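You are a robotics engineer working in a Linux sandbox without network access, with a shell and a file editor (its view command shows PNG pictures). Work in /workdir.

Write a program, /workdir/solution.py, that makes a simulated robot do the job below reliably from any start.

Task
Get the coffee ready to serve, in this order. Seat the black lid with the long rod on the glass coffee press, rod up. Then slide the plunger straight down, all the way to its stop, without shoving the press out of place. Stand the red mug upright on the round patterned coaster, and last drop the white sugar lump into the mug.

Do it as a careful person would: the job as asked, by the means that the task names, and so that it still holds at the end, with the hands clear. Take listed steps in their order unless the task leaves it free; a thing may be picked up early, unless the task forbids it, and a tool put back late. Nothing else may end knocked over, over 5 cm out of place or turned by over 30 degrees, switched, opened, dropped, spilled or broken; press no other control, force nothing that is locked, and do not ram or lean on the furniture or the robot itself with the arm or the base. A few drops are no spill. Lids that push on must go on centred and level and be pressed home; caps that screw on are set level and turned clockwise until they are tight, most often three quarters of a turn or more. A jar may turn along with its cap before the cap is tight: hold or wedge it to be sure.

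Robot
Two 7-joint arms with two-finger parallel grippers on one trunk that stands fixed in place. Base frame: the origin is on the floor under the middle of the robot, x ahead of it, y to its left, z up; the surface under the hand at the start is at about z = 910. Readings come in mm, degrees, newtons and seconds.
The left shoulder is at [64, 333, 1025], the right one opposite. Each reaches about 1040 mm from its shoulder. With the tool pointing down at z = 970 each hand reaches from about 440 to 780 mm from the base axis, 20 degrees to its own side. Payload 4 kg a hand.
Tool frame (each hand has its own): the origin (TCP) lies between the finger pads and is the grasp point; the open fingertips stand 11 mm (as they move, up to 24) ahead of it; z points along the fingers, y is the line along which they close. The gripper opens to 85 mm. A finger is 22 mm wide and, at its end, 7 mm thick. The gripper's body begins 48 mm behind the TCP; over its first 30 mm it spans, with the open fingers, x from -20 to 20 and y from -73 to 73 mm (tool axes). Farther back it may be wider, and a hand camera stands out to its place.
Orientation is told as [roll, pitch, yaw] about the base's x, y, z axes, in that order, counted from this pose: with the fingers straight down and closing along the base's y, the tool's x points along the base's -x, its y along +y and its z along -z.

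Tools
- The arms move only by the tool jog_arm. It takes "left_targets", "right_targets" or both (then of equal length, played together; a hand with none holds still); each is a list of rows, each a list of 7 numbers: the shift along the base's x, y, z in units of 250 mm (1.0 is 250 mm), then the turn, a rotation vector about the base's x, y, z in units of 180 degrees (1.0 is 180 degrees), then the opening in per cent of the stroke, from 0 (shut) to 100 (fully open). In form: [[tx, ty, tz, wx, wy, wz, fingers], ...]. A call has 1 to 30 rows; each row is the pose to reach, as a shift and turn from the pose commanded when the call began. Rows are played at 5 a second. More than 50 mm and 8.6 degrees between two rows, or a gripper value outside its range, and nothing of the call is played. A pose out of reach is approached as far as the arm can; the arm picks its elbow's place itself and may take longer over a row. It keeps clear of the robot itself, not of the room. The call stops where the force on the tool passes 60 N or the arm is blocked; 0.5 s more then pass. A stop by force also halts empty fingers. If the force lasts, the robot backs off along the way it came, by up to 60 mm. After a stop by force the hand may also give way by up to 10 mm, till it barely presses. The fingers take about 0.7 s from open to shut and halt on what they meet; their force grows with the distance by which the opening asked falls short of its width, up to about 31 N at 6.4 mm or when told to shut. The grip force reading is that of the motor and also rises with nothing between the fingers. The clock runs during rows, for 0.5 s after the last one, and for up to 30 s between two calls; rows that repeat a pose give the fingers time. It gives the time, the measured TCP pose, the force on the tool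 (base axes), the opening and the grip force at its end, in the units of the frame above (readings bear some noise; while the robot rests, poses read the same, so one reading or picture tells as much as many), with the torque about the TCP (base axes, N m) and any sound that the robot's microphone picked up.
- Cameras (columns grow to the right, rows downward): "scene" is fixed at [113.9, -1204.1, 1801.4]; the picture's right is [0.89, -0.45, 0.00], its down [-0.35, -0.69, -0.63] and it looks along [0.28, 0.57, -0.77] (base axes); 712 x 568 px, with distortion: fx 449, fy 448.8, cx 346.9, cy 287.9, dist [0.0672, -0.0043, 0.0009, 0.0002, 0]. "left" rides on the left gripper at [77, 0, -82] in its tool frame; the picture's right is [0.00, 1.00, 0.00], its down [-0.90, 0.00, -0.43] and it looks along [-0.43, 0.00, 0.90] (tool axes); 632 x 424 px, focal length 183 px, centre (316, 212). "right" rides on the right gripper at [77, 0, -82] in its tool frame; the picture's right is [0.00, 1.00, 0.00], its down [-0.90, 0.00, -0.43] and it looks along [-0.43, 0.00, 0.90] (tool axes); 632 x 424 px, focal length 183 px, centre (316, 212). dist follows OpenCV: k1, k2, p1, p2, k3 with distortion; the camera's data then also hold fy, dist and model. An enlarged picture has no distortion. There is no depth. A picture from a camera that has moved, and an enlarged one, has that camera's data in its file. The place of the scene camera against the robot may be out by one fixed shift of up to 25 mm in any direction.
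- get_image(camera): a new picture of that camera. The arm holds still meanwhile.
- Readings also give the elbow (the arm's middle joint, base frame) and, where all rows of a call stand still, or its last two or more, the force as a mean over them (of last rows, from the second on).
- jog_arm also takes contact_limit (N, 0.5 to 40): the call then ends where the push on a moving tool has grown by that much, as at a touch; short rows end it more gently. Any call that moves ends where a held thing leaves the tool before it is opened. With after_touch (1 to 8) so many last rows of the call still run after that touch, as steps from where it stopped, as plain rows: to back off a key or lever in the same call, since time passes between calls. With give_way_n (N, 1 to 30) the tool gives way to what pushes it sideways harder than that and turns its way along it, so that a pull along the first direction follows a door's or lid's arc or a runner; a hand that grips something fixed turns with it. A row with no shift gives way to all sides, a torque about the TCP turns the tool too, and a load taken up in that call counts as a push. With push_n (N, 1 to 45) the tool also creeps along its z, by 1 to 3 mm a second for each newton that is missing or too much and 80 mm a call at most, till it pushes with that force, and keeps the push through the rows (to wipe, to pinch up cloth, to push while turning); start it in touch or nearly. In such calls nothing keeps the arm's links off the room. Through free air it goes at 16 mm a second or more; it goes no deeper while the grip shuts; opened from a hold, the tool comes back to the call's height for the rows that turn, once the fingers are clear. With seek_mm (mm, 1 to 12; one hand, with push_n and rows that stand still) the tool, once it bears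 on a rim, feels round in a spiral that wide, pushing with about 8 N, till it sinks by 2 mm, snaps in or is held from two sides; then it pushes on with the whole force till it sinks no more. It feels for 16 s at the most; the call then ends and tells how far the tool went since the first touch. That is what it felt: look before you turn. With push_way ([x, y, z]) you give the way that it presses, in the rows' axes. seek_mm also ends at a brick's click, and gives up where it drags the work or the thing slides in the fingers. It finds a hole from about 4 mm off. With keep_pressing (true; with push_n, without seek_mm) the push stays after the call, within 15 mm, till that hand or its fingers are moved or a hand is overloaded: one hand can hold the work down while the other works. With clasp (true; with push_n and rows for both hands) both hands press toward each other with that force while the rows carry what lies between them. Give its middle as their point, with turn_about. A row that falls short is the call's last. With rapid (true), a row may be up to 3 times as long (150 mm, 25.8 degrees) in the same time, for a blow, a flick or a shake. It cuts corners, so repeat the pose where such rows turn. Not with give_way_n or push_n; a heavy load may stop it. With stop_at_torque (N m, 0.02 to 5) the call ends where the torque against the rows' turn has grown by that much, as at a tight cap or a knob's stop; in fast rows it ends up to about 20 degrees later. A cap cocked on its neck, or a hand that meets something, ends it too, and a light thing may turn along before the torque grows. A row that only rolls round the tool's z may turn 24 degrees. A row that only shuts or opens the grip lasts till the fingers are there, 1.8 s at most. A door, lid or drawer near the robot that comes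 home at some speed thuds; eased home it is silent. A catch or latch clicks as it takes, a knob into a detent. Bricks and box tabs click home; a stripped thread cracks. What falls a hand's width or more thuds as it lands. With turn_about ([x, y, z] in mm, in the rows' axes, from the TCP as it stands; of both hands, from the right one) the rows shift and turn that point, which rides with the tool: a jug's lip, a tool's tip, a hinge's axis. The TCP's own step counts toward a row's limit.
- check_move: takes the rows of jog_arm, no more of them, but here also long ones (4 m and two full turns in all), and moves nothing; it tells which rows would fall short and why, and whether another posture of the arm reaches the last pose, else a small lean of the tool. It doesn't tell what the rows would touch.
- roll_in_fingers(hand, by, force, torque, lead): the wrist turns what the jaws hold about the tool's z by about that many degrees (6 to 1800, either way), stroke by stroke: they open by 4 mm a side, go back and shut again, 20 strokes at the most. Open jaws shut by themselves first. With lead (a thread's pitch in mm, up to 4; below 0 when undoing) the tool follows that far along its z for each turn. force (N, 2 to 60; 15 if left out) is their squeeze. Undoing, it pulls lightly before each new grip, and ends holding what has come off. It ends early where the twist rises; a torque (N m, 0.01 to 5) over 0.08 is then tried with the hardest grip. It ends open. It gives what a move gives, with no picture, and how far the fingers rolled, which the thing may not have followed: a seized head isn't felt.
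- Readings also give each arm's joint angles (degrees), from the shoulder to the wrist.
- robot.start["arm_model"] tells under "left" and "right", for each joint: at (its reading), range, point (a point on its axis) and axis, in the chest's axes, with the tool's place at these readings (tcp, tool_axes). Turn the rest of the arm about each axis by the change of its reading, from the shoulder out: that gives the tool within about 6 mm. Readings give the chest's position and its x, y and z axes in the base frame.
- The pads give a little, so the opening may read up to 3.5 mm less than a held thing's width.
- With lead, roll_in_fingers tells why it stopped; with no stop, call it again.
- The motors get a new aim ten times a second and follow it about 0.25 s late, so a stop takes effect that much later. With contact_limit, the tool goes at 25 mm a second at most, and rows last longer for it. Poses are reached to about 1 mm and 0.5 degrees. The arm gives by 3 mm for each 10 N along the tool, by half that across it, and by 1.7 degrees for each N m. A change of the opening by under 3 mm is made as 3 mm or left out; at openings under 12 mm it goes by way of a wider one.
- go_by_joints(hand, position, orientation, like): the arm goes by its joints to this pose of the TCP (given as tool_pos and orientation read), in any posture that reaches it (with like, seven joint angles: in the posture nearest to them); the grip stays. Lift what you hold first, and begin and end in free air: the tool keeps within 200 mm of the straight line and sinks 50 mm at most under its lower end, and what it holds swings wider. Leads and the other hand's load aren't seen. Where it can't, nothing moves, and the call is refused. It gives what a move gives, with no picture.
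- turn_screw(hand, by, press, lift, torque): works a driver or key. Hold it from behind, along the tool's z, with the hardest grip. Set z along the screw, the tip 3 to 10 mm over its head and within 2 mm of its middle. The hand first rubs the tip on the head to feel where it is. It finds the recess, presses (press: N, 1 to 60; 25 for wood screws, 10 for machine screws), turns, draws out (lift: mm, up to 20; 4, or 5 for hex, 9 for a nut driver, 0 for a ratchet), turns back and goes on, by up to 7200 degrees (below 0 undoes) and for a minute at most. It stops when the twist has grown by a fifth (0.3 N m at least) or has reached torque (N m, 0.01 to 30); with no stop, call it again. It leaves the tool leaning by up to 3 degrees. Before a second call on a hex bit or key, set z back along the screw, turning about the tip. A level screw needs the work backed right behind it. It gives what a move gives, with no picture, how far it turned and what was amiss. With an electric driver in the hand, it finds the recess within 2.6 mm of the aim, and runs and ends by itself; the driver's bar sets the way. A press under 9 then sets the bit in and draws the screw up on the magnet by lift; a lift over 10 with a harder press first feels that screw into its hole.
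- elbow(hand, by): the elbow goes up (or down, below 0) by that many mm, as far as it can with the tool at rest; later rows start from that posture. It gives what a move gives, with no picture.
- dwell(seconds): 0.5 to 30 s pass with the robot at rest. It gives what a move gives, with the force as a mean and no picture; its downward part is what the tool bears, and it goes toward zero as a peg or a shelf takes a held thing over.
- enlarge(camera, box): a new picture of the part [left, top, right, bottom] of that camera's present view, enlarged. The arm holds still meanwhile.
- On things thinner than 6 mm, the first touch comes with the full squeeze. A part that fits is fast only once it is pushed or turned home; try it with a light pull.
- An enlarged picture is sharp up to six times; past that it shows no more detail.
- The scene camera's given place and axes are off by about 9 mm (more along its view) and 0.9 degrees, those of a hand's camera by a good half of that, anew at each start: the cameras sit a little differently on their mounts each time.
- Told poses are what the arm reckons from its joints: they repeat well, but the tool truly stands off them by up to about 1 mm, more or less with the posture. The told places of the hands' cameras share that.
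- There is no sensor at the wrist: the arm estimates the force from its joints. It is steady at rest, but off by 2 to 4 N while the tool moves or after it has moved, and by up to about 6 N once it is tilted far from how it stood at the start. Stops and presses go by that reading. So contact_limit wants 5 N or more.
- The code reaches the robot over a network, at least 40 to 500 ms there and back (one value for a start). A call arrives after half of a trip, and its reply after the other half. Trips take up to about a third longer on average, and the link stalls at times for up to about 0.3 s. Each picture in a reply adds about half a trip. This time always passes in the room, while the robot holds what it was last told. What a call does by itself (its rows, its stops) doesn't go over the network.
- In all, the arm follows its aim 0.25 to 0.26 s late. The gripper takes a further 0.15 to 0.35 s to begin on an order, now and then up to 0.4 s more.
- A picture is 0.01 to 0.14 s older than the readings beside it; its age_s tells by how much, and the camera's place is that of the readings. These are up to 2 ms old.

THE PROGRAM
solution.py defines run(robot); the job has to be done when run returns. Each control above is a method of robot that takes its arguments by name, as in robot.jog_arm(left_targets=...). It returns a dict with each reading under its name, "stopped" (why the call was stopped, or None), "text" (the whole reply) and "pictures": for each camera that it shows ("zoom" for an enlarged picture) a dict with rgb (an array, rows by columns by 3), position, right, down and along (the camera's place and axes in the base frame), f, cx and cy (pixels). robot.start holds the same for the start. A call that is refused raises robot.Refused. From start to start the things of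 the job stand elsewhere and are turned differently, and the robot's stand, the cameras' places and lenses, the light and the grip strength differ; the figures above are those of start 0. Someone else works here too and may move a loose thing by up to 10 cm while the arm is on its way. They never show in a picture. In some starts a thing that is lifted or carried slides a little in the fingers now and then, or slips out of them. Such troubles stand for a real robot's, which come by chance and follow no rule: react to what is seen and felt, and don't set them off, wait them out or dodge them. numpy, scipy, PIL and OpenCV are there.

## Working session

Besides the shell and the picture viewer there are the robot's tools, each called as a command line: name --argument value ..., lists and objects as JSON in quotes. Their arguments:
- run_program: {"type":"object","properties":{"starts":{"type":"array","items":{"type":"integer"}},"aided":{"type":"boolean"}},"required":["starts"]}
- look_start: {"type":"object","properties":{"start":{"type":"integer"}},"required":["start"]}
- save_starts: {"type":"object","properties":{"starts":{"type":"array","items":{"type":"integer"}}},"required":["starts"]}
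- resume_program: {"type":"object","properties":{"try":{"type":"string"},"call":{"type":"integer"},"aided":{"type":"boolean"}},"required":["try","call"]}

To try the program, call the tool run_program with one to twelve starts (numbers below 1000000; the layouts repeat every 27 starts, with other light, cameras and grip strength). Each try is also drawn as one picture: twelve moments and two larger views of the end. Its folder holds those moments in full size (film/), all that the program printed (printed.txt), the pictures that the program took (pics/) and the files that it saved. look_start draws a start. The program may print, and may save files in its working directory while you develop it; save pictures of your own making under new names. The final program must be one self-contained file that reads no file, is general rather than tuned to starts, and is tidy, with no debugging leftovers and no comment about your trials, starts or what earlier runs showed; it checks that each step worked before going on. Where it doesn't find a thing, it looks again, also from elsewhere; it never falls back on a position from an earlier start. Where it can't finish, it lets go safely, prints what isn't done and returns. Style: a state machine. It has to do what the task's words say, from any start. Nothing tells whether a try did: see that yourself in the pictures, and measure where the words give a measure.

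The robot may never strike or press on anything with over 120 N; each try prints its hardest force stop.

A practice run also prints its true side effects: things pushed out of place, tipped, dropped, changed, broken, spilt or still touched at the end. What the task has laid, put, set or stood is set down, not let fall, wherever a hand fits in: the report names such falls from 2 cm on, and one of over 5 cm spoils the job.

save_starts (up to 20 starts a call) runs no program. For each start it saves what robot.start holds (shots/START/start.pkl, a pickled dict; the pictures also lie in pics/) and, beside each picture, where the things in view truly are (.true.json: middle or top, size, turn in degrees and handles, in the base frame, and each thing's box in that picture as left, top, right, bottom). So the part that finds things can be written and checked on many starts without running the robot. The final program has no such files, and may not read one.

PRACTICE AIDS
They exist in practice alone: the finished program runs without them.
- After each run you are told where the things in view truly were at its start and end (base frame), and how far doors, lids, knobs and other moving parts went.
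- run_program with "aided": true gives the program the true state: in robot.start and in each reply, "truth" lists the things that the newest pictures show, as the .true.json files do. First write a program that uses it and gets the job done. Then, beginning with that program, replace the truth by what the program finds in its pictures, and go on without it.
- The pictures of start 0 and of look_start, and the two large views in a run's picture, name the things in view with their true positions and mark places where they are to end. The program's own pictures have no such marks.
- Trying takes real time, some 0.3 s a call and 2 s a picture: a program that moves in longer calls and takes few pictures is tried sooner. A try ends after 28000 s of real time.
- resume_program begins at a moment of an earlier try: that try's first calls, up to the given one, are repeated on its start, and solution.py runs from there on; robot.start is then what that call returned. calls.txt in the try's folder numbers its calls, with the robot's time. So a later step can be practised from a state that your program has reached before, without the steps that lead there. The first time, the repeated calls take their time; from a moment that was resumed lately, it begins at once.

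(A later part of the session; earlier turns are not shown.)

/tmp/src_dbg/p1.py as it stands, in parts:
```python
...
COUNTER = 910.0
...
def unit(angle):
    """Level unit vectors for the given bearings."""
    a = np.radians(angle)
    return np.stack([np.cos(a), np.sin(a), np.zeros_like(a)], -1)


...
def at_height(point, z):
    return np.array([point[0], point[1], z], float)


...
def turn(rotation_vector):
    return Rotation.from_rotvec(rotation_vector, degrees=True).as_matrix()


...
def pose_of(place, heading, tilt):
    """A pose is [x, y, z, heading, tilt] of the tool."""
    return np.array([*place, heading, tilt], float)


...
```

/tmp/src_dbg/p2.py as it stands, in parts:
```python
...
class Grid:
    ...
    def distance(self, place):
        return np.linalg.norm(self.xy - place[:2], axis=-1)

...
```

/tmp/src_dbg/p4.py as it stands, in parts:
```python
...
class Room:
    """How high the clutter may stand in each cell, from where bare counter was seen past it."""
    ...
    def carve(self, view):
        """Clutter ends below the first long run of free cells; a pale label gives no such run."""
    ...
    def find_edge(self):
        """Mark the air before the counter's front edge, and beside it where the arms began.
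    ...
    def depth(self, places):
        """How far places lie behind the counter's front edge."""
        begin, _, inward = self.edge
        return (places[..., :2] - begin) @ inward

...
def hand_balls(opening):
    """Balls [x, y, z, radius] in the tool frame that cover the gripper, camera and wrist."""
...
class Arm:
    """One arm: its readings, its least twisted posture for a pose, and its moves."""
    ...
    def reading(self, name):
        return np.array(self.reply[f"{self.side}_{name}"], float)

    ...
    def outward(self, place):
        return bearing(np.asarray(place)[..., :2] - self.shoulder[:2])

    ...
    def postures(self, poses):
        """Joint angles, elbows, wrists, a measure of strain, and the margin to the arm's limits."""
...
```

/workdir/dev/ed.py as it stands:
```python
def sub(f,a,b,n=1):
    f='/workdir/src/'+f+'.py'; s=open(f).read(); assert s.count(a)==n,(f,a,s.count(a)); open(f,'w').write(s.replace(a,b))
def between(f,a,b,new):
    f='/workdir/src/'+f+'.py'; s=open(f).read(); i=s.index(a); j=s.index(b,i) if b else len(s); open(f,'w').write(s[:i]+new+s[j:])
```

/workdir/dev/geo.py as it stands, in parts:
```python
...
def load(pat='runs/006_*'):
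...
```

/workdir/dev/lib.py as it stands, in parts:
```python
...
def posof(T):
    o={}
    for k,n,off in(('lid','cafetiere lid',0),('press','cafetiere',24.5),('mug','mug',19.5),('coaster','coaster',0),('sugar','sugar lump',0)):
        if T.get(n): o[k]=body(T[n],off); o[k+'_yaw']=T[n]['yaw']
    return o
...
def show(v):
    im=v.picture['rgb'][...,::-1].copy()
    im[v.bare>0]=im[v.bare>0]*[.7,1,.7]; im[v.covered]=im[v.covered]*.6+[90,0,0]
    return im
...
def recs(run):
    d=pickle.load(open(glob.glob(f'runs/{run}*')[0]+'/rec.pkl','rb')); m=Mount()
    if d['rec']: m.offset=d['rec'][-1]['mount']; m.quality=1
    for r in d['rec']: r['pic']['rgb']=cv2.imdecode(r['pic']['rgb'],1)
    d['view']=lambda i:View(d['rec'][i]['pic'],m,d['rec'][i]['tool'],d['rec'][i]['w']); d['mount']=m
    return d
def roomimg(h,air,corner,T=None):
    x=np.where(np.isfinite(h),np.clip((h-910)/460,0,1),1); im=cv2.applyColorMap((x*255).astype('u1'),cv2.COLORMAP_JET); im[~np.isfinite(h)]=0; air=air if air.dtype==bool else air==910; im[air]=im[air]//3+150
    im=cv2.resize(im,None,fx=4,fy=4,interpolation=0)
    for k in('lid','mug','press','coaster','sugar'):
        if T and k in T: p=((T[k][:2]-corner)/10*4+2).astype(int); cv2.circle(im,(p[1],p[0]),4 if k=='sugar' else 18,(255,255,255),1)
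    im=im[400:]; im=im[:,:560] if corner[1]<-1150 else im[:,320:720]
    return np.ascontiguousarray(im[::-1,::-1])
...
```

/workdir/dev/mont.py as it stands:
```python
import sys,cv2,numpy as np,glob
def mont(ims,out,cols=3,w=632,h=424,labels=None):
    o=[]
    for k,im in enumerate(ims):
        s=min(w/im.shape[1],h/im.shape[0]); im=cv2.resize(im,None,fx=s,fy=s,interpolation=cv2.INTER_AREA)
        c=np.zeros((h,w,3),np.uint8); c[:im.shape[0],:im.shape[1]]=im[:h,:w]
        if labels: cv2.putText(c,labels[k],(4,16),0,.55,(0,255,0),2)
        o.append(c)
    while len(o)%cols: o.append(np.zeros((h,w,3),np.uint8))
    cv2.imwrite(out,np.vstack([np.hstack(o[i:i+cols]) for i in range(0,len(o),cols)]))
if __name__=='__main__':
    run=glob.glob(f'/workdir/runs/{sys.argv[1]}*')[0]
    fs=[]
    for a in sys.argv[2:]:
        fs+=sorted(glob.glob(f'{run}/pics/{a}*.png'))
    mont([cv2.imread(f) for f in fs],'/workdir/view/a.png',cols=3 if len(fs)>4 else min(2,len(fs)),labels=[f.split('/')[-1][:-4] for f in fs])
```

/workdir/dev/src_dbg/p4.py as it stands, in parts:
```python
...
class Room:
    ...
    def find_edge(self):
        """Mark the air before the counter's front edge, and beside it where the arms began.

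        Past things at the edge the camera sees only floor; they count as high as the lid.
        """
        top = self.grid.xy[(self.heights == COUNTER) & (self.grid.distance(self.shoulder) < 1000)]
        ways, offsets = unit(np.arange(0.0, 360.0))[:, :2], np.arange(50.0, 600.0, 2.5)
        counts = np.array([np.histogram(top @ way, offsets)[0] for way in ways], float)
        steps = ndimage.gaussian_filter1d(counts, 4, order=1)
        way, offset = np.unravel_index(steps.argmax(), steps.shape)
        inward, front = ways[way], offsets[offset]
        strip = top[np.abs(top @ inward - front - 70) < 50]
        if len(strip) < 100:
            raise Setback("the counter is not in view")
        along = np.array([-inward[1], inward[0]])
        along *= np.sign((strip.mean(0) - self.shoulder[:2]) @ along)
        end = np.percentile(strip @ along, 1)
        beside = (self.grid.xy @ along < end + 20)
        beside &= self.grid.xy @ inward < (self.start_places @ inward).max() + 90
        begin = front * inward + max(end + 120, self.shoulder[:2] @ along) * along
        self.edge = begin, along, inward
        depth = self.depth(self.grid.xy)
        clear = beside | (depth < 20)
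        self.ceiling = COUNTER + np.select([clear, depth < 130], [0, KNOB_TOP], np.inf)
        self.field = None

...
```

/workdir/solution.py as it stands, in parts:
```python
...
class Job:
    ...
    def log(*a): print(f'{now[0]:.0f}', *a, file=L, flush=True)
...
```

View /workdir/runs/028_start100/film.png

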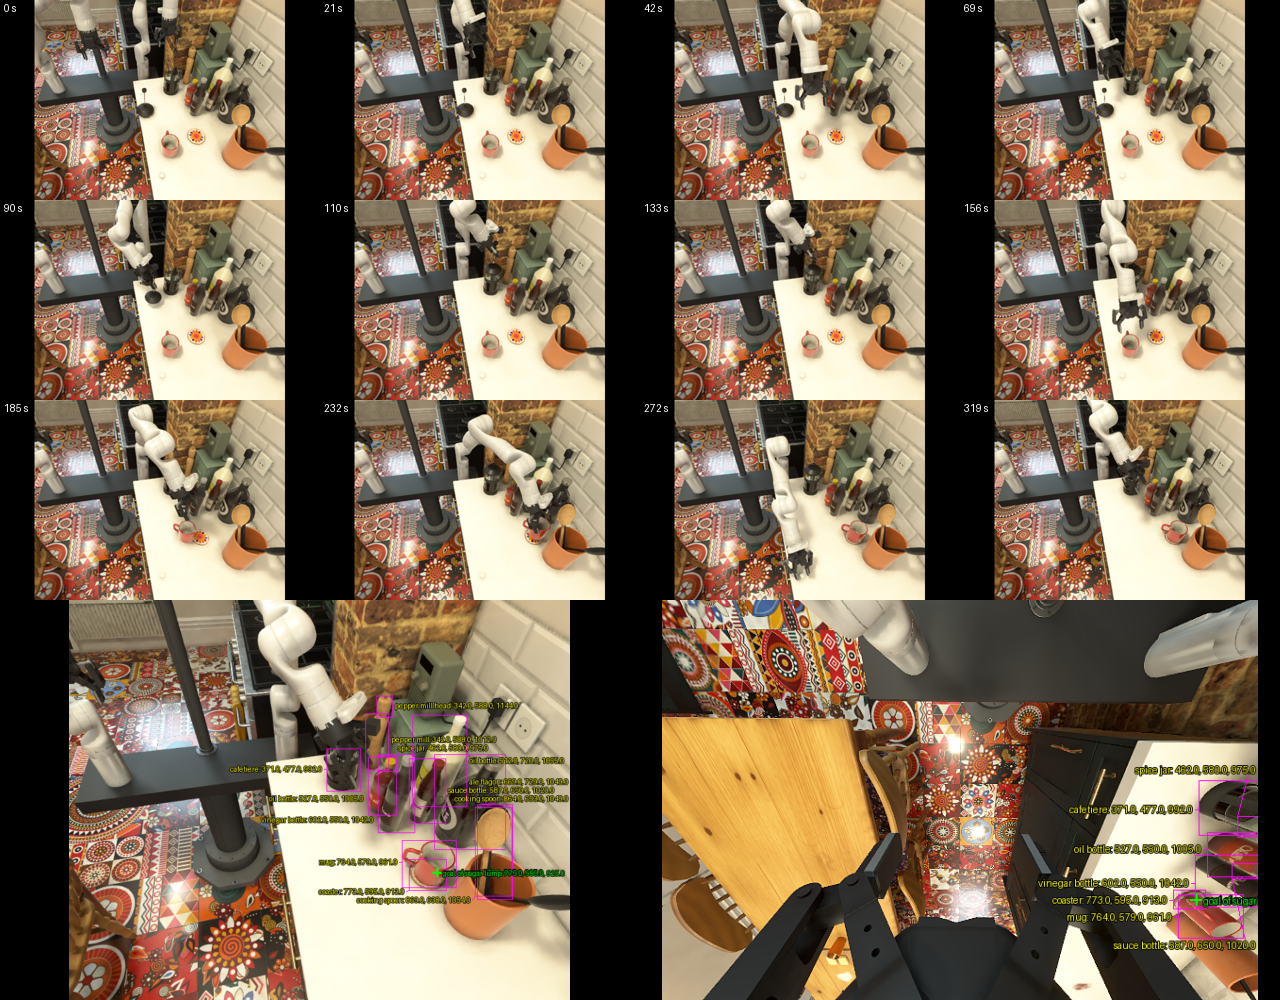

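run_program --starts '[100,101,104,109]' --aided true

```text
start 100: the program ran to its end; ended at 249 s after 143 calls; force stops 0; side effects: none; picture: runs/029_start100/film.png
truly, at the start (base frame, mm): cafetiere lid middle [536.0, 270.0, 930.0], turned -177.0 degrees; cafetiere middle [371.0, 477.0, 992.0], turned 150.0 degrees; cafetiere plunger middle [536.0, 270.0, 1002.0], slid to 0.5 (shut 0.0, open 130.0); mug middle [781.0, 345.0, 955.0], turned 177.0 degrees; coaster middle [754.0, 505.0, 913.0], turned -24.0 degrees; sugar lump middle [911.0, 282.0, 916.0], turned -81.0 degrees; pepper mill head middle [342.0, 588.0, 1144.0], turned to 0.0 degrees (shut 0.0, open 360.0); radio volume knob middle [301.0, 686.0, 1206.0], turned to 0.0 degrees (shut 0.0, open 140.0); radio tuning knob middle [363.0, 686.0, 1206.0], turned to 0.0 degrees (shut 0.0, open 180.0); pepper mill middle [342.0, 588.0, 1012.0], turned 0.0 degrees; spice jar middle [293.0, 550.0, 952.0], turned 0.0 degrees; radio middle [332.0, 730.0, 1235.0], turned 0.0 degrees; spice jar middle [462.0, 580.0, 975.0], turned 0.0 degrees; recipe tin lid middle [357.0, 735.0, 1098.0], turned 0.0 degrees; oil bottle middle [527.0, 550.0, 1005.0], turned 0.0 degrees; vinegar bottle middle [602.0, 550.0, 1042.0], turned 0.0 degrees
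truly, at the end (base frame, mm): cafetiere lid middle [392.0, 466.0, 1083.0], turned -68.0 degrees; cafetiere middle [371.0, 477.0, 992.0], turned 150.0 degrees; cafetiere plunger middle [392.0, 466.0, 1026.0], slid to 130.0 (shut 0.0, open 130.0); mug middle [738.0, 500.0, 961.0], turned -158.0 degrees; coaster middle [754.0, 505.0, 913.0], turned -24.0 degrees; sugar lump middle [763.0, 504.0, 930.0], turned -129.0 degrees; vinegar bottle middle [602.0, 550.0, 1042.0], turned 0.0 degrees; oil bottle middle [527.0, 550.0, 1005.0], turned 0.0 degrees; pepper mill head middle [342.0, 588.0, 1144.0], turned to 0.0 degrees (shut 0.0, open 360.0); spice jar middle [462.0, 580.0, 975.0], turned 0.0 degrees; sauce bottle middle [587.0, 650.0, 1020.0], turned 0.0 degrees; pepper mill middle [342.0, 588.0, 1012.0], turned 0.0 degrees; radio tuning knob middle [363.0, 686.0, 1206.0], turned to 0.0 degrees (shut 0.0, open 180.0); cooking spoon middle [867.0, 627.0, 1053.0], turned -178.0 degrees; oil bottle middle [512.0, 720.0, 1055.0], turned 0.0 degrees; cooking spoon middle [864.0, 652.0, 1049.0], turned 177.0 degrees
truly, parts that move: cafetiere plunger slides from 0 (shut) to 130 (open) mm: 0.5 at the start, 0.5 to 130 on the way, 130 at the end; pepper mill head turns from 0 (shut) to 360 (open) degrees: 0 at the start, 0 to 0 on the way, 0 at the end; radio volume knob turns from 0 (shut) to 140 (open) degrees: 0 at the start, 0 to 0 on the way, 0 at the end; radio tuning knob turns from 0 (shut) to 180 (open) degrees: 0 at the start, 0 to 0 on the way, 0 at the end; pan drawer slides from 0 (shut) to 400 (open) mm: 0 at the start, 0 to 0 on the way, 0 at the end; narrow drawer slides from 0 (shut) to 400 (open) mm: 0 at the start, 0 to 0 on the way, 0 at the end;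 radio socket switch turns from 0 (shut) to 50 (open) degrees: 50 at the start, 50 to 50 on the way, 50 at the end
The coffee is ready.

start 101: the program ran to its end; ended at 389 s after 222 calls; force stops 0; side effects: none; picture: runs/029_start101/film.png
truly, at the start (base frame, mm): cafetiere lid middle [337.0, 331.0, 930.0], turned -170.0 degrees; cafetiere middle [321.0, 527.0, 992.0], turned 150.0 degrees; cafetiere plunger middle [337.0, 331.0, 1002.0], slid to 0.5 (shut 0.0, open 130.0); mug middle [721.0, 383.0, 955.0], turned -174.0 degrees; coaster middle [897.0, 520.0, 913.0], turned -31.0 degrees; sugar lump middle [551.0, 500.0, 916.0], turned -134.0 degrees; pepper mill head middle [292.0, 638.0, 1144.0], turned to 0.0 degrees (shut 0.0, open 360.0); pepper mill middle [292.0, 638.0, 1012.0], turned 0.0 degrees; spice jar middle [243.0, 600.0, 952.0], turned 0.0 degrees; radio tuning knob middle [313.0, 736.0, 1206.0], turned to 0.0 degrees (shut 0.0, open 180.0); radio volume knob middle [251.0, 736.0, 1206.0], turned to 0.0 degrees (shut 0.0, open 140.0); oil bottle middle [477.0, 600.0, 1005.0], turned 0.0 degrees; spice jar middle [412.0, 630.0, 975.0], turned 0.0 degrees; vinegar bottle middle [552.0, 600.0, 1042.0], turned 0.0 degrees; radio middle [282.0, 780.0, 1235.0], turned 0.0 degrees
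truly, at the end (base frame, mm): cafetiere lid middle [343.0, 516.0, 1083.0], turned -104.0 degrees; cafetiere middle [321.0, 527.0, 992.0], turned 150.0 degrees; cafetiere plunger middle [343.0, 516.0, 1026.0], slid to 130.0 (shut 0.0, open 130.0); mug middle [721.0, 383.0, 955.0], turned -174.0 degrees; coaster middle [897.0, 520.0, 913.0], turned -31.0 degrees; sugar lump middle [551.0, 500.0, 916.0], turned -134.0 degrees; vinegar bottle middle [552.0, 600.0, 1042.0], turned 0.0 degrees; cooking spoon middle [817.0, 676.0, 1053.0], turned -178.0 degrees; cooking spoon middle [815.0, 701.0, 1049.0], turned 177.0 degrees; oil bottle middle [477.0, 600.0, 1005.0], turned 0.0 degrees; sauce bottle middle [537.0, 700.0, 1020.0], turned 0.0 degrees; cooking spoon middle [869.0, 715.0, 1051.0], turned 0.0 degrees; utensil crock middle [842.0, 700.0, 995.0], turned 0.0 degrees; spice jar middle [412.0, 630.0, 975.0], turned 0.0 degrees; pan drawer middle [762.0, 494.0, 777.0], slid to 0.0 (shut 0.0, open 400.0)
truly, parts that move: cafetiere plunger slides from 0 (shut) to 130 (open) mm: 0.5 at the start, 0.4 to 130 on the way, 130 at the end; pepper mill head turns from 0 (shut) to 360 (open) degrees: 0 at the start, 0 to 0 on the way, 0 at the end; radio tuning knob turns from 0 (shut) to 180 (open) degrees: 0 at the start, 0 to 0 on the way, 0 at the end; radio volume knob turns from 0 (shut) to 140 (open) degrees: 0 at the start, 0 to 0 on the way, 0 at the end; narrow drawer slides from 0 (shut) to 400 (open) mm: 0 at the start, 0 to 0 on the way, 0 at the end; pan drawer slides from 0 (shut) to 400 (open) mm: 0 at the start, 0 to 0 on the way, 0 at the end
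Could not pick up the mug: there is no safe way to carry the mug
Could not pick up the mug: there is no safe way to carry the mug
Could not pick up the mug: there is no safe way to carry the mug
Could not pick up the mug: there is no safe way to carry the mug
Could not pick up the mug: there is no safe way to carry the mug
Could not pick up the mug: there is no safe way to carry the mug
Could not pick up the mug: there is no safe way to carry the mug
Could not pick up the mug: there is no safe way to carry the mug
Could not pick up the mug: there is no safe way to carry the mug
Could not pick up the mug: there is no safe way to carry the mug
Not done: pick up the mug; stand the mug on the coaster; see the mug standing on the coaster; pick up the sugar; drop the sugar into the mug; see the sugar in the mug

start 104: the program ran to its end; ended at 373 s after 183 calls; force stops 0; side effects: none; picture: runs/029_start104/film.png
truly, at the start (base frame, mm): cafetiere lid middle [496.0, 351.0, 930.0], turned -163.0 degrees; cafetiere middle [321.0, 477.0, 992.0], turned 150.0 degrees; cafetiere plunger middle [496.0, 351.0, 1002.0], slid to 0.5 (shut 0.0, open 130.0); mug middle [652.0, 333.0, 955.0], turned -43.0 degrees; coaster middle [804.0, 304.0, 913.0], turned 49.0 degrees; sugar lump middle [670.0, 489.0, 916.0], turned -84.0 degrees; pepper mill head middle [292.0, 588.0, 1144.0], turned to 0.0 degrees (shut 0.0, open 360.0); pepper mill middle [292.0, 588.0, 1012.0], turned 0.0 degrees; spice jar middle [243.0, 550.0, 952.0], turned 0.0 degrees; oil bottle middle [477.0, 550.0, 1005.0], turned 0.0 degrees; spice jar middle [412.0, 580.0, 975.0], turned 0.0 degrees; radio tuning knob middle [313.0, 686.0, 1206.0], turned to 0.0 degrees (shut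 0.0, open 180.0); radio volume knob middle [251.0, 686.0, 1206.0], turned to 0.0 degrees (shut 0.0, open 140.0); vinegar bottle middle [552.0, 550.0, 1042.0], turned 0.0 degrees; radio middle [282.0, 730.0, 1235.0], turned 0.0 degrees; recipe tin lid middle [307.0, 735.0, 1098.0], turned 0.0 degrees
truly, at the end (base frame, mm): cafetiere lid middle [343.0, 465.0, 1083.0], turned -141.0 degrees; cafetiere middle [321.0, 477.0, 992.0], turned 150.0 degrees; cafetiere plunger middle [343.0, 465.0, 1026.0], slid to 130.0 (shut 0.0, open 130.0); mug middle [819.0, 290.0, 961.0], turned -47.0 degrees; coaster middle [804.0, 304.0, 913.0], turned 49.0 degrees; sugar lump middle [808.0, 303.0, 928.0], turned 178.0 degrees; vinegar bottle middle [552.0, 550.0, 1042.0], turned 0.0 degrees; oil bottle middle [477.0, 550.0, 1005.0], turned 0.0 degrees; spice jar middle [412.0, 580.0, 975.0], turned 0.0 degrees; cooking spoon middle [817.0, 626.0, 1053.0], turned -178.0 degrees; sauce bottle middle [537.0, 650.0, 1020.0], turned 0.0 degrees; pepper mill head middle [292.0, 588.0, 1144.0], turned to 0.0 degrees (shut 0.0, open 360.0); cooking spoon middle [815.0, 651.0, 1049.0], turned 177.0 degrees
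truly, parts that move: cafetiere plunger slides from 0 (shut) to 130 (open) mm: 0.5 at the start, 0.5 to 130 on the way, 130 at the end; pepper mill head turns from 0 (shut) to 360 (open) degrees: 0 at the start, 0 to 0 on the way, 0 at the end; radio tuning knob turns from 0 (shut) to 180 (open) degrees: 0 at the start, 0 to 0 on the way, 0 at the end; radio volume knob turns from 0 (shut) to 140 (open) degrees: 0 at the start, 0 to 0 on the way, 0 at the end; pan drawer slides from 0 (shut) to 400 (open) mm: 0 at the start, 0 to 0 on the way, 0 at the end; narrow drawer slides from 0 (shut) to 400 (open) mm: 0 at the start, 0 to 0 on the way, 0 at the end
Could not look over the counter: a move was stopped: stopped (left hand): the arm was blocked; the commanded pose is now the measured one
Could not seat the lid on the press: the lid has shifted in the fingers
The coffee is ready.

start 109: the program ran to its end; ended at 695 s after 315 calls; force stops 0; side effects: none; picture: runs/029_start109/film.png
truly, at the start (base frame, mm): cafetiere lid middle [457.0, 365.0, 930.0], turned 50.0 degrees; cafetiere middle [321.0, 527.0, 992.0], turned 150.0 degrees; cafetiere plunger middle [457.0, 365.0, 1002.0], slid to 0.5 (shut 0.0, open 130.0); mug middle [888.0, 451.0, 955.0], turned 146.0 degrees; coaster middle [873.0, 319.0, 913.0], turned 91.0 degrees; sugar lump middle [669.0, 424.0, 916.0], turned 114.0 degrees; pepper mill head middle [292.0, 638.0, 1144.0], turned to 0.0 degrees (shut 0.0, open 360.0); pepper mill middle [292.0, 638.0, 1012.0], turned 0.0 degrees; radio tuning knob middle [313.0, 736.0, 1206.0], turned to 0.0 degrees (shut 0.0, open 180.0); radio volume knob middle [251.0, 736.0, 1206.0], turned to 0.0 degrees (shut 0.0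, open 140.0); spice jar middle [243.0, 600.0, 952.0], turned 0.0 degrees; spice jar middle [412.0, 630.0, 975.0], turned 0.0 degrees; oil bottle middle [477.0, 600.0, 1005.0], turned 0.0 degrees; radio middle [282.0, 780.0, 1235.0], turned 0.0 degrees; vinegar bottle middle [552.0, 600.0, 1042.0], turned 0.0 degrees; recipe tin lid middle [307.0, 785.0, 1098.0], turned 0.0 degrees
truly, at the end (base frame, mm): cafetiere lid middle [341.0, 516.0, 1083.0], turned 155.0 degrees; cafetiere middle [321.0, 527.0, 992.0], turned 150.0 degrees; cafetiere plunger middle [341.0, 516.0, 1026.0], slid to 130.0 (shut 0.0, open 130.0); mug middle [888.0, 451.0, 955.0], turned 146.0 degrees; coaster middle [873.0, 319.0, 913.0], turned 91.0 degrees; sugar lump middle [669.0, 424.0, 916.0], turned 114.0 degrees; vinegar bottle middle [552.0, 600.0, 1042.0], turned 0.0 degrees; cooking spoon middle [817.0, 676.0, 1053.0], turned -178.0 degrees; cooking spoon middle [815.0, 701.0, 1049.0], turned 177.0 degrees; oil bottle middle [477.0, 600.0, 1005.0], turned 0.0 degrees; sauce bottle middle [537.0, 700.0, 1020.0], turned 0.0 degrees; cooking spoon middle [869.0, 715.0, 1051.0], turned 0.0 degrees; utensil crock middle [842.0, 700.0, 995.0], turned 0.0 degrees; spice jar middle [412.0, 630.0, 975.0], turned 0.0 degrees
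truly, parts that move: cafetiere plunger slides from 0 (shut) to 130 (open) mm: 0.5 at the start, 0.4 to 130 on the way, 130 at the end; pepper mill head turns from 0 (shut) to 360 (open) degrees: 0 at the start, 0 to 0 on the way, 0 at the end; radio tuning knob turns from 0 (shut) to 180 (open) degrees: 0 at the start, 0 to 0 on the way, 0 at the end; radio volume knob turns from 0 (shut) to 140 (open) degrees: 0 at the start, 0 to 0 on the way, 0 at the end; pan drawer slides from 0 (shut) to 400 (open) mm: 0 at the start, 0 to 0 on the way, 0 at the end; narrow drawer slides from 0 (shut) to 400 (open) mm: 0 at the start, 0 to 0 on the way, 0 at the end
Could not pick up the mug: there is no safe way to carry the mug
Could not pick up the mug: there is no safe way to carry the mug
Could not pick up the mug: there is no safe way to carry the mug
Could not pick up the mug: there is no safe way to carry the mug
Could not pick up the mug: it found no way there; nothing moved
Could not pick up the mug: the mug is not to be seen
Not done: pick up the mug; stand the mug on the coaster; see the mug standing on the coaster; pick up the sugar; drop the sugar into the mug; see the sugar in the mug
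```

```bash
cd /workdir; head -16 runs/029_start104/log.txt | sed -E 's/ +/ /g' | cut -c1-210; python3 - <<'E'
import pickle
for s in (101,109):
    print('#',s)
    L=open(f'runs/029_start{s}/log.txt').read().split('\n')
    i=[k for k,l in enumerate(L) if '== pick_mug' in l][0]
    print('\n'.join(' '.join(l.split())[:130] for l in L[i:i+14] if 'jog' not in l))
E
grep -n "def roomimg" -A16 dev/lib.py; grep -n "def fakejob" -A22 dev/lib.py
```

```text
0 == get_ready
0 pic 0 [ 317.7 332.8 1205.5 180. -0.1] f183 q0.94
4 jog [ 317.7 332.7 1205.5] F [-1. -0. 0.] w 85.0 q [ 58 -12 44 84 9 104 168] 
7 jog [ 464.6 334.9 1224.5] F [ 0. -1. 1.] w 85.0 q [137 -25 106 58 26 113 161] 
10 go_ [ 448.3 352. 1255.8] F [0. 1. 1.] w 85.0 q [116 -21 90 62 21 107 136] stopped (left hand): the arm was blocked; the commanded pose is now the measured one
10 SETBACK a move was stopped: stopped (left hand): the arm was blocked; the commanded pose is now the measured one
10 == recover
12 jog [ 448.3 351.7 1255.8] F [1. 1. 1.] w 85.0 q [116 -21 90 62 21 107 136] 
14 jog [ 447.6 353.1 1289.7] F [ 0. -1. 1.] w 85.0 q [124 -22 93 52 24 115 136] 
14 == get_ready
14 pic 1 [ 317.7 332.8 1205.5 180. -0.1] f183 q0.94
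17 jog [ 447.6 352.9 1289.8] F [1. 1. 1.] w 85.0 q [124 -22 93 52 24 115 136] 
20 jog [ 509.8 353.4 1296.8] F [ 1. -0. 0.] w 85.0 q [160 -22 154 33 6 118 152] 
29 go_ [ 463.5 335.1 1224.7] F [-0. -1. 1.] w 85.0 q [ 1 -5 2 84 0 76 1] 
29 pic 2 [ 463.5 335.1 1224.7 0.2 24.9] f183 q0.94
32 jog [ 463.9 335. 1224.7] F [ 0. -1. 0.] w 85.0 q [ 0 -18 1 105 -1 48 1] 
# 101
129 == pick_mug
129 route [ 653.4 392.1 1107.9 27.7 45. ]
134 go_ [ 445.9 472.3 1192.5] F [-1. 0. -1.] w 84.8 q [ 4 -3 -1 94 36 74 -72]
139 go_ [ 653.4 392.4 1108.3] F [ 0. -2. -2.] w 84.8 q [ 14 14 11 95 34 36 -54]
139 pic 27 [ 653.4 392.4 1108.3 27.6 45. ] f183 q0.97
139 measure coaster True [898.6 520.7 910. ] err [1.6 0.7]
139 route [ 705.6 373.4 1147.9 19.4 45. ]
142 pic 28 [ 705.5 372.9 1147.9 19.6 45. ] f183 q0.97
142 measure mug True [740.5 385. 910. ] err [ 0.1 -0. ]
142 SETBACK there is no safe way to carry the mug
# 109
131 == pick_mug
131 route [ 876.1 318.6 1107.9 -1. 45. ]
138 go_ [ 608.7 414.7 1171.4] F [1. 0. 0.] w 85.2 q [ 17 14 12 81 31 62 -61]
141 go_ [ 742.5 366.8 1140.2] F [0. 1. 1.] w 85.2 q [ 14 25 15 72 15 45 -32]
143 pic 28 [ 876. 319.1 1107.7 -1.2 44.8] f183 q0.97
143 measure coaster True [873. 318.6 910. ] err [ 0. -0.4]
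143 route [ 906.3 440.6 1087.9 7.3 45. ]
146 pic 29 [ 906.4 440.9 1087.8 7.2 45.2] f183 q0.97
146 measure mug True [903.4 440.1 910. ] err [-0.8 0. ]
41:def roomimg(h,air,corner,T=None):
42-    x=np.where(np.isfinite(h),np.clip((h-910)/460,0,1),1); im=cv2.applyColorMap((x*255).astype('u1'),cv2.COLORMAP_JET); im[~np.isfinite(h)]=0; air=air if air.dtype==bool else air==910; im[air]=im[air]//3+150
43-    im=cv2.resize(im,None,fx=4,fy=4,interpolation=0)
44-    for k in('lid','mug','press','coaster','sugar'):
45-        if T and k in T: p=((T[k][:2]-corner)/10*4+2).astype(int); cv2.circle(im,(p[1],p[0]),4 if k=='sugar' else 18,(255,255,255),1)
46-    im=im[400:]; im=im[:,:560] if corner[1]<-1150 else im[:,320:720]
47-    return np.ascontiguousarray(im[::-1,::-1])
48-class FakeRobot:
49-    Refused=KeyError
50-    def __init__(s): s.start={'chest position':[0,0,1024.7],**{f'{h}_{k}':v for h in('left','right') for k,v in(('tool_pos',[400,0,1200]),('orientation',[0,0,0]),('grip_width',85))}}
51-def fakejob(d,i=-1):
52-    j=Job(FakeRobot()); j.arm=Arm(j.robot,d['side']); j.room=Room(j.arm.shoulder,[j.arm.shoulder]); j.room.heights,j.room.ceiling=d['room'][:2]; j.planner=Planner(j.arm,j.room)
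53-    T=d['rec'][i]['T']; j.places={k:at_height(T[k],910) for k in('press','mug','coaster','sugar') if k in T}; j.handle=T.get('mug_yaw',0); j.knob_top=SEATED+KNOB_TOP-130
54-    return j
51:def fakejob(d,i=-1):
52-    j=Job(FakeRobot()); j.arm=Arm(j.robot,d['side']); j.room=Room(j.arm.shoulder,[j.arm.shoulder]); j.room.heights,j.room.ceiling=d['room'][:2]; j.planner=Planner(j.arm,j.room)
53-    T=d['rec'][i]['T']; j.places={k:at_height(T[k],910) for k in('press','mug','coaster','sugar') if k in T}; j.handle=T.get('mug_yaw',0); j.knob_top=SEATED+KNOB_TOP-130
54-    return j
```

```bash
cd /workdir && cat > dev/t23.py <<'E'
exec(open('dev/lib.py').read())
ims=[];lab=[]
for run in sys.argv[1:]:
    d=recs(run); sh=np.array([64,333 if d['side']=='left' else -333,1025.]); room=Room(sh,[sh])
    ims.append(roomimg(d['room'][0],d['room'][1],room.grid.corner,d['rec'][6]['T'])[150:480]); lab.append(run)
    for i in (4,5): ims.append(cv2.resize(show(d['view'](i)),(492,330))); lab.append(str(i))
mont(ims,'view/b.png',3,492,330,lab)
E
python3 dev/t23.py 029_start101 029_start109 027_start82
python3 - <<'E'
import pickle,numpy as np
S=set()
for s in range(40):
    d=pickle.load(open(f'/workdir/shots/{s}/start.pkl','rb'))
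    T=d['pictures']['scene']['position']; side='left' if T[1]>0 else 'right'
    S.add((side,tuple(np.round(d[side+'_tool_pos'],-1).astype(int).tolist()),tuple(np.round(d[side+'_joint angles']).astype(int).tolist()),tuple(np.round(d[side+'_elbow'],-1).astype(int).tolist())))
print(len(S))
for x in sorted(S): print(*[str(y).replace(' ','') for y in x])
E
```

```text
40
left (270,370,1230) (-82,-18,-42,81,-13,112,-144) (40,200,1420)
left (290,460,1200) (-36,-5,-6,82,-1,103,-150) (30,310,1440)
left (310,340,1210) (-74,-13,-50,83,-10,105,-159) (30,240,1430)
left (310,340,1230) (-88,-17,-56,78,-15,110,-152) (50,200,1430)
left (310,340,1230) (72,-16,50,79,13,110,162) (30,440,1430)
left (320,330,1200) (56,-12,43,85,8,104,168) (20,400,1440)
left (320,440,1200) (-29,-3,-5,80,0,103,-156) (40,320,1440)
left (330,430,1210) (-19,-2,1,79,0,103,-160) (40,330,1440)
left (350,410,1210) (-4,-1,12,78,0,103,-164) (60,340,1450)
left (350,410,1210) (-4,0,12,78,0,103,-164) (60,340,1450)
left (350,420,1200) (-6,-1,11,78,0,103,-163) (50,340,1450)
left (360,410,1200) (-6,0,8,77,0,103,-165) (60,340,1450)
right (260,-380,1250) (-70,-14,-35,77,-9,115,-148) (20,-230,1430)
right (270,-370,1240) (-78,-16,-41,78,-11,113,-147) (30,-220,1430)
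right (300,-460,1200) (-50,-5,-18,82,-2,103,-149) (30,-300,1440)
right (300,-460,1200) (-45,-5,-14,82,-1,103,-150) (30,-310,1440)
right (310,-450,1200) (-43,-4,-15,81,-1,103,-152) (30,-310,1440)
right (310,-450,1210) (-46,-4,-18,81,-1,103,-152) (30,-310,1440)
right (310,-450,1210) (-38,-4,-12,81,-1,103,-154) (30,-320,1440)
right (310,-440,1210) (-38,-4,-12,81,-1,103,-154) (30,-320,1450)
right (310,-440,1210) (-37,-4,-12,81,-1,103,-154) (30,-320,1450)
right (310,-340,1200) (96,-28,52,85,24,111,142) (90,-520,1400)
right (310,-340,1240) (94,-26,52,77,22,117,145) (80,-510,1410)
right (320,-440,1200) (-31,-3,-7,80,0,103,-156) (40,-320,1440)
right (320,-330,1200) (-93,-20,-58,82,-18,108,-149) (60,-180,1420)
right (320,-330,1200) (-72,-11,-53,82,-9,105,-163) (30,-250,1440)
right (330,-430,1210) (-18,-2,2,80,0,103,-160) (40,-330,1450)
right (350,-420,1200) (-4,-1,13,78,0,103,-163) (50,-340,1440)
right (350,-410,1200) (-6,0,10,78,0,103,-164) (60,-330,1450)
right (360,-410,1200) (-7,0,8,77,0,103,-165) (60,-340,1450)
right (360,-410,1210) (8,0,23,77,0,103,-165) (60,-340,1450)
right (370,40,1200) (51,27,3,41,-2,112,131) (190,-180,1400)
right (370,40,1210) (50,27,1,42,0,111,131) (190,-190,1400)
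right (370,50,1210) (51,29,1,38,-1,113,130) (190,-170,1390)
right (370,60,1210) (51,30,0,37,0,113,129) (190,-170,1390)
right (380,0,1230) (44,25,-5,40,2,115,132) (190,-210,1410)
right (380,20,1200) (48,25,-1,44,0,110,132) (180,-200,1400)
right (380,30,1200) (50,25,3,44,-1,110,132) (180,-200,1400)
right (380,30,1210) (49,26,1,43,0,111,131) (190,-190,1400)
right (460,10,1200) (40,36,0,27,0,117,140) (250,-180,1370)
```

View /workdir/view/b.png

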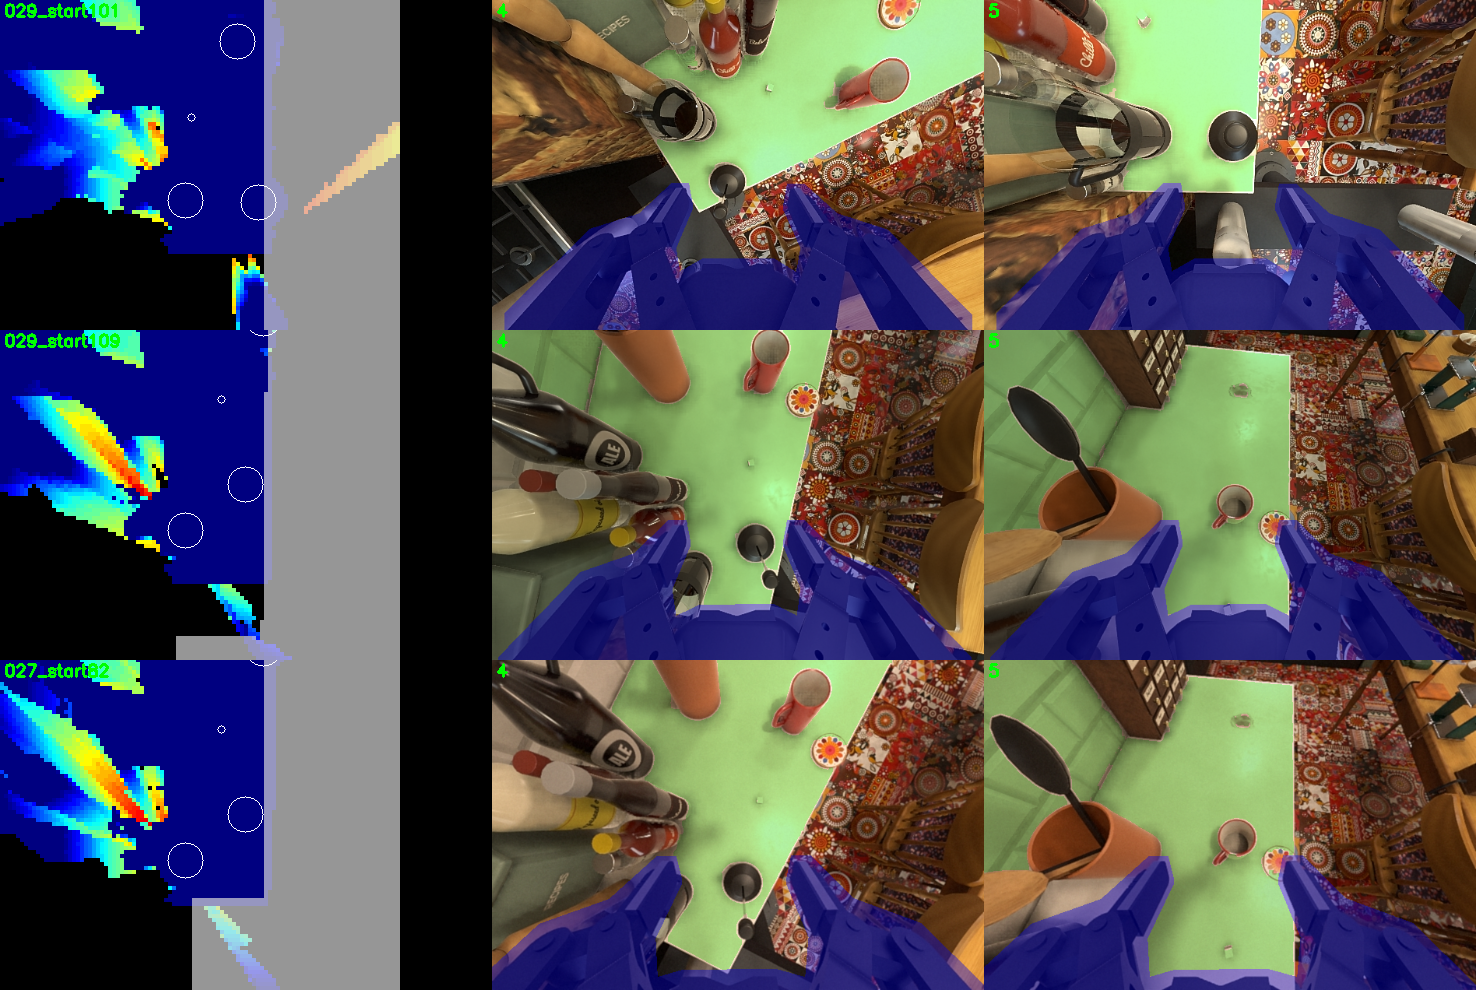

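```bash
cd /workdir && cat > dev/t24.py <<'E'
exec(open('dev/lib.py').read())
def fk(M,q,chest):
    R=np.eye(3); t=np.zeros(3); pts=[]
    for j,a in zip(M['joints'],q):
        p=R@np.array(j['point'])+t; ax=R@np.array(j['axis']); pts.append(p+chest)
        S=turn(ax/np.linalg.norm(ax)*(a-j['at'])); R=S@R; t=S@(t-p)+p
    return np.array(pts),R@np.array(M['tcp'])+t+chest,R@np.array(M['tool_axes']).T
seen=set()
for s in range(40):
    d=pickle.load(open(f'shots/{s}/start.pkl','rb'))
    side='left' if d['pictures']['scene']['position'][1]>0 else 'right'
    M=d['arm_model'][side]
    if s==0: print(M.keys(),[j['range'] for j in M['joints']])
    class R: start=d
    arm=Arm(R,side); T=posof({t['name']:t for t in json.load(open(f'shots/{s}/pics/000_scene.true.json'))['things']})
    out=arm.outward(np.mean([T[k] for k in('mug','coaster') if k in T],0))
    home=pose_of(at_height(arm.shoulder+400*unit(out),COUNTER+315),out,25)
    q1=arm.postures(home[None])[0][0]; q0=arm.reading('joint angles')
    key=(side,tuple((q0/25).round()))
    if key in seen: continue
    seen.add(key)
    E=[];H=[];B=hand_balls(85)
    for q in np.linspace(q0,q1,21):
        pts,tcp,A=fk(M,q,np.array(d['chest position'])); E.append(pts[3]); H.append(tcp+B[:,:3]@A.T)
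    E=np.array(E);H=np.array(H); k=1 if side=='left' else 0
    print(s,side,q0.round().astype(int).tolist(),'elbow in',E[0,k].round(),E[:,k].max().round(),'hand in',(H[0,:,k]+B[:,3]).max().round(),(H[...,k]+B[:,3]).max().round(),'low',(H[...,2]-B[:,3]).min().round(),'end err',np.linalg.norm(tcp-home[:3]).round(1))
E
python3 dev/t24.py
```

```text
Traceback (most recent call last):
  File "/workdir/dev/t24.py", line 13, in <module>
    if s==0: print(M.keys(),[j['range'] for j in M['joints']])
                                                 ~^^^^^^^^^^
KeyError: 'joints'
```

```bash
cd /workdir && cat > /tmp/e.py <<'E'
exec(open('dev/ed.py').read())
sub('p4','''        top = self.grid.xy[(self.heights == COUNTER) & (self.grid.distance(self.shoulder) < 1000)]
''','''        level = (self.heights == COUNTER) & (self.grid.distance(self.shoulder) < 1000)
        patches = ndimage.label(level)[0]    # other white things give small patches of their own
        top = self.grid.xy[patches == np.bincount(patches[level], minlength=1).argmax()]
''')
sub('p4','''        if len(strip) < 100:''','''        if len(strip) < 100 or not level.any():''')
E
python3 /tmp/e.py; cat > dev/t25.py <<'E'
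exec(open('dev/lib.py').read())
import os
for run in sys.argv[1:]:
  for r_ in sorted(glob.glob('runs/'+run+'*')):
    d=recs(os.path.basename(r_)); sh=np.array([64,333 if d['side']=='left' else -333,1025.]); room=Room(sh,[sh]); out=[]; n=0
    P=d['rec'][6]['T']['press']; k=0 if d['side']=='left' else 1
    for i,r in enumerate(d['rec']):
        if r['pic']['f']<200 and not r['load']:
            room.carve(d['view'](i)); n+=1
            if n in(3,6): 
                room.find_edge(); b,al,inw=room.edge
                near=room.ceiling[room.grid.distance(sh+[130,0,0])<8].max()
                out.append(f"front {room.depth(P):.0f} begin {(P[:2]-b)@al:.0f} {'ok' if near==910 else 'BLOCKED'}")
            if n==6: break
    room.heights=d['room'][0]; room.find_edge(); near=room.ceiling[room.grid.distance(sh+[130,0,0])<8].max(); b,al,inw=room.edge
    out.append(f"front {room.depth(P):.0f} begin {(P[:2]-b)@al:.0f} {'ok' if near==910 else 'BLOCKED'}")
    print(os.path.basename(r_),d['side'][0],' | '.join(out).replace('front ','').replace('begin ',''))
E
python3 dev/t25.py 029 027 026 | paste - -
```

```text
029_start100 l 199 6 ok | 199 6 ok | 225 -0 ok	029_start101 l 221 11 ok | 221 11 ok | 220 8 ok
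029_start104 l 211 -4 ok | 217 -2 ok | 218 -5 ok	029_start109 l 216 -5 ok | 216 -5 ok | 216 5 ok
027_start43 r 240 -37 ok | 240 -33 ok | 235 -41 ok	027_start54 r 237 -41 ok | 237 -41 ok | 237 -41 ok
027_start76 r 242 -38 ok | 242 -37 ok | 237 -41 ok	027_start82 l 217 -12 ok | 217 -12 ok | 221 -15 ok
027_start84 l 217 -2 ok | 217 -2 ok | 217 -2 ok	027_start86 r 242 -67 ok | 242 -67 ok | 242 -33 ok
027_start88 l 198 5 ok | 198 5 ok | 199 2 ok	027_start90 l 207 -2 ok | 207 -2 ok | 207 -2 ok
027_start92 r 237 -80 ok | 237 -47 ok | 237 -33 ok	027_start93 r 237 -36 ok | 237 -37 ok | 237 -33 ok
026_start53 l 207 8 ok | 207 8 ok | 209 5 ok	026_start56 r 242 -56 ok | 242 -38 ok | 242 -33 ok
026_start60 l 226 1 ok | 226 1 ok | 229 0 ok	026_start70 r 242 -57 ok | 242 -33 ok | 237 -41 ok
026_start73 l 197 8 ok | 197 8 ok | 222 -1 ok	026_start75 r 242 -57 ok | 242 -33 ok | 242 -33 ok
026_start77 l 217 -2 ok | 217 -2 ok | 216 -8 ok	026_start80 l 210 10 ok | 207 8 ok | 210 8 ok
```

```bash
cd /workdir && python3 -c "
import pickle
M=pickle.load(open('shots/0/start.pkl','rb'))['arm_model']['left']; print({k:(v if k!='x' else 0) for k,v in M.items()})" | cut -c1-900
```

```text
{'at': [49.94, 25.88, 3.04, 43.35, -1.5, 110.73, 132.22], 'range': [[-175.0, 175.0], [-126.0, 126.0], [-175.0, 175.0], [2.0, 145.0], [-175.0, 175.0], [-117.0, 117.0], [-175.0, 175.0]], 'point': [[60.0, 330.0, -128.4], [64.1, 333.5, 0.0], [128.1, 267.3, 189.3], [182.5, 192.7, 378.4], [308.9, 44.2, 452.3], [375.5, -29.1, 489.9], [375.3, -29.6, 322.5]], 'axis': [[0.0, 0.0, -1.0], [0.7654, 0.6436, 0.0], [0.2809, -0.334, 0.8997], [0.7335, 0.6793, 0.0232], [0.6291, -0.6915, 0.3551], [0.74, 0.6726, -0.0013], [-0.0002, -0.0018, -1.0]], 'slides': [False, False, False, False, False, False, False], 'tcp': [375.3, -29.8, 180.4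], 'tool_axes': [[-1.0, -0.0009, 0.0002], [-0.0009, 1.0, -0.0018], [-0.0002, -0.0018, -1.0]]}
```

```bash
cd /workdir && python3 - <<'E'
s=open('dev/t24.py').read()
s=s.replace("for j,a in zip(M['joints'],q):","for j,a in zip([dict(point=p,axis=x,at=t) for p,x,t in zip(M['point'],M['axis'],M['at'])],q):").replace("    if s==0: print(M.keys(),[j['range'] for j in M['joints']])\n","")
open('dev/t24.py','w').write(s)
E
python3 dev/t24.py; for d in runs/02[5679]_*; do sed -n '2,5p' $d/log.txt | awk -v n=$(basename $d) 'NR==2{a=$0} NR==3{b=$0} END{sub(/.* q /,"",a); sub(/.* q /,"",b); print n,a,b}' | tr -s ' '; done | awk '{print}' | cut -c5-75 | paste - - | head -16
```

```text
0 right [-70, -14, -35, 77, -9, 115, -148] elbow in 17.0 37.0 hand in 327.0 344.0 low 1202.0 end err 4.4
1 left [-36, -5, -6, 82, -1, 103, -150] elbow in 311.0 333.0 hand in 532.0 532.0 low 1177.0 end err 5.8
2 right [-38, -4, -12, 81, -1, 103, -154] elbow in 33.0 33.0 hand in 374.0 409.0 low 1177.0 end err 4.9
3 left [-6, 0, 8, 77, 0, 103, -165] elbow in 336.0 336.0 hand in 481.0 481.0 low 1177.0 end err 5.8
4 right [40, 36, 0, 27, 0, 117, 140] elbow in 250.0 250.0 hand in 522.0 522.0 low 1183.0 end err 6.3
5 right [-93, -20, -58, 82, -18, 108, -149] elbow in 59.0 59.0 hand in 383.0 383.0 low 1184.0 end err 4.8
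6 right [48, 25, -1, 44, 0, 110, 132] elbow in 185.0 185.0 hand in 438.0 438.0 low 1184.0 end err 6.4
8 right [-45, -5, -14, 82, -1, 103, -150] elbow in 28.0 32.0 hand in 359.0 378.0 low 1177.0 end err 4.8
9 left [-88, -17, -56, 78, -15, 110, -152] elbow in 205.0 335.0 hand in 412.0 458.0 low 1203.0 end err 5.9
11 right [8, 0, 23, 77, 0, 103, -165] elbow in 64.0 64.0 hand in 425.0 437.0 low 1177.0 end err 5.0
12 right [-37, -4, -12, 81, -1, 103, -154] elbow in 35.0 35.0 hand in 377.0 410.0 low 1177.0 end err 4.9
13 right [-72, -11, -53, 82, -9, 105, -163] elbow in 25.0 34.0 hand in 381.0 394.0 low 1184.0 end err 4.7
14 right [44, 25, -5, 40, 2, 115, 132] elbow in 190.0 190.0 hand in 439.0 439.0 low 1203.0 end err 6.3
15 right [51, 30, 0, 37, 0, 113, 129] elbow in 195.0 195.0 hand in 435.0 435.0 low 1185.0 end err 6.3
16 right [96, -28, 52, 85, 24, 111, 142] elbow in 87.0 87.0 hand in 375.0 411.0 low 1184.0 end err 4.8
17 left [-74, -13, -50, 83, -10, 105, -159] elbow in 235.0 333.0 hand in 415.0 461.0 low 1184.0 end err 5.9
21 right [-78, -16, -41, 78, -11, 113, -147] elbow in 28.0 30.0 hand in 338.0 382.0 low 1202.0 end err 4.7
25 right [-7, 0, 8, 77, 0, 103, -165] elbow in 60.0 60.0 hand in 421.0 424.0 low 1177.0 end err 4.9
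28 left [56, -12, 43, 85, 8, 104, 168] elbow in 403.0 403.0 hand in 408.0 425.0 low 1183.0 end err 5.8
33 left [-82, -18, -42, 81, -13, 112, -144] elbow in 200.0 331.0 hand in 444.0 498.0 low 1200.0 end err 5.7
35 right [94, -26, 52, 77, 22, 117, 145] elbow in 81.0 81.0 hand in 369.0 415.0 low 1205.0 end err 4.7
36 left [72, -16, 50, 79, 13, 110, 162] elbow in 436.0 436.0 hand in 414.0 414.0 low 1201.0 end err 5.9
start49 [ -67 -12 -41 75 -8 113 -156] [ -60 15 -10 56 3 109 -175] 	start53 [ -90 -16 -53 74 -15 115 -149] [-152 -26 -102 55 -29 116 -149] 
start55 [ -36 -4 -10 81 -1 103 -154] [ -17 16 -21 55 6 110 -160] 	start56 [ -19 -2 1 79 0 103 -160] [ -40 15 21 57 -5 109 -156] 
start59 [ 61 -21 25 81 10 118 147] [ 85 -28 98 58 31 115 145] 	start60 [ 71 -16 50 85 12 105 162] [132 -25 106 58 26 113 160] 
start53 [ -90 -16 -53 74 -15 115 -149] [-152 -27 -101 55 -30 116 -148] 	start56 [ -19 -2 1 79 0 103 -160] [ -40 15 21 57 -6 109 -156] 
start60 [ 71 -16 50 85 12 105 162] [131 -25 106 58 26 113 160] 	start70 [ -35 -3 -10 80 -1 103 -156] [ -47 15 5 56 -1 109 -156] 
start73 [ -28 -4 -3 81 0 103 -155] [ -15 15 -11 56 3 109 -158] 	start75 [ -31 -3 -7 80 0 103 -157] [ -44 15 8 56 -2 109 -156] 
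start77 [ -19 -2 1 79 0 103 -160] [ -5 15 -8 56 2 109 -162] 	start80 [ -94 -19 -58 78 -17 112 -150] [-152 -28 -98 55 -32 117 -150] 
start43 [ -72 -11 -53 82 -9 105 -163] [ -41 15 17 56 -5 109 -176] 	start54 [ -72 -16 -33 79 -9 114 -144] [ -78 16 -24 55 7 110 -171] 
start76 [ -78 -15 -43 77 -11 114 -149] [ -64 16 -16 56 4 109 -175] 	start82 [ -5 0 9 77 0 103 -166] [ -1 15 7 56 -2 109 -164] 
start84 [ -3 0 12 78 0 103 -165] [ 6 15 5 56 -1 109 -164] 	start86 [ -38 -4 -12 81 -1 103 -154] [ -50 15 3 56 -1 109 -154] 
start88 [ -36 -5 -6 82 -1 103 -150] [ -18 16 -17 55 5 110 -155] 	start90 [ -33 -3 -9 80 0 103 -156] [ -15 16 -20 56 6 110 -162] 
start92 [ -4 -1 13 78 0 103 -164] [ -23 15 28 57 -8 109 -157] 	start93 [ -72 -11 -53 82 -9 105 -163] [ -30 15 20 56 -5 109 -176] 
start100 [ -34 -3 -9 81 0 103 -155] [ -18 16 -18 56 5 109 -160] 	start101 [ -89 -17 -51 77 -14 114 -147] [-155 -27 -101 55 -30 116 -147]
start104 [ 58 -12 44 84 9 104 168] [137 -25 106 58 26 113 161] 	start109 [ -28 -4 -3 81 0 103 -155] [ -13 15 -12 56 4 109 -158] 
```

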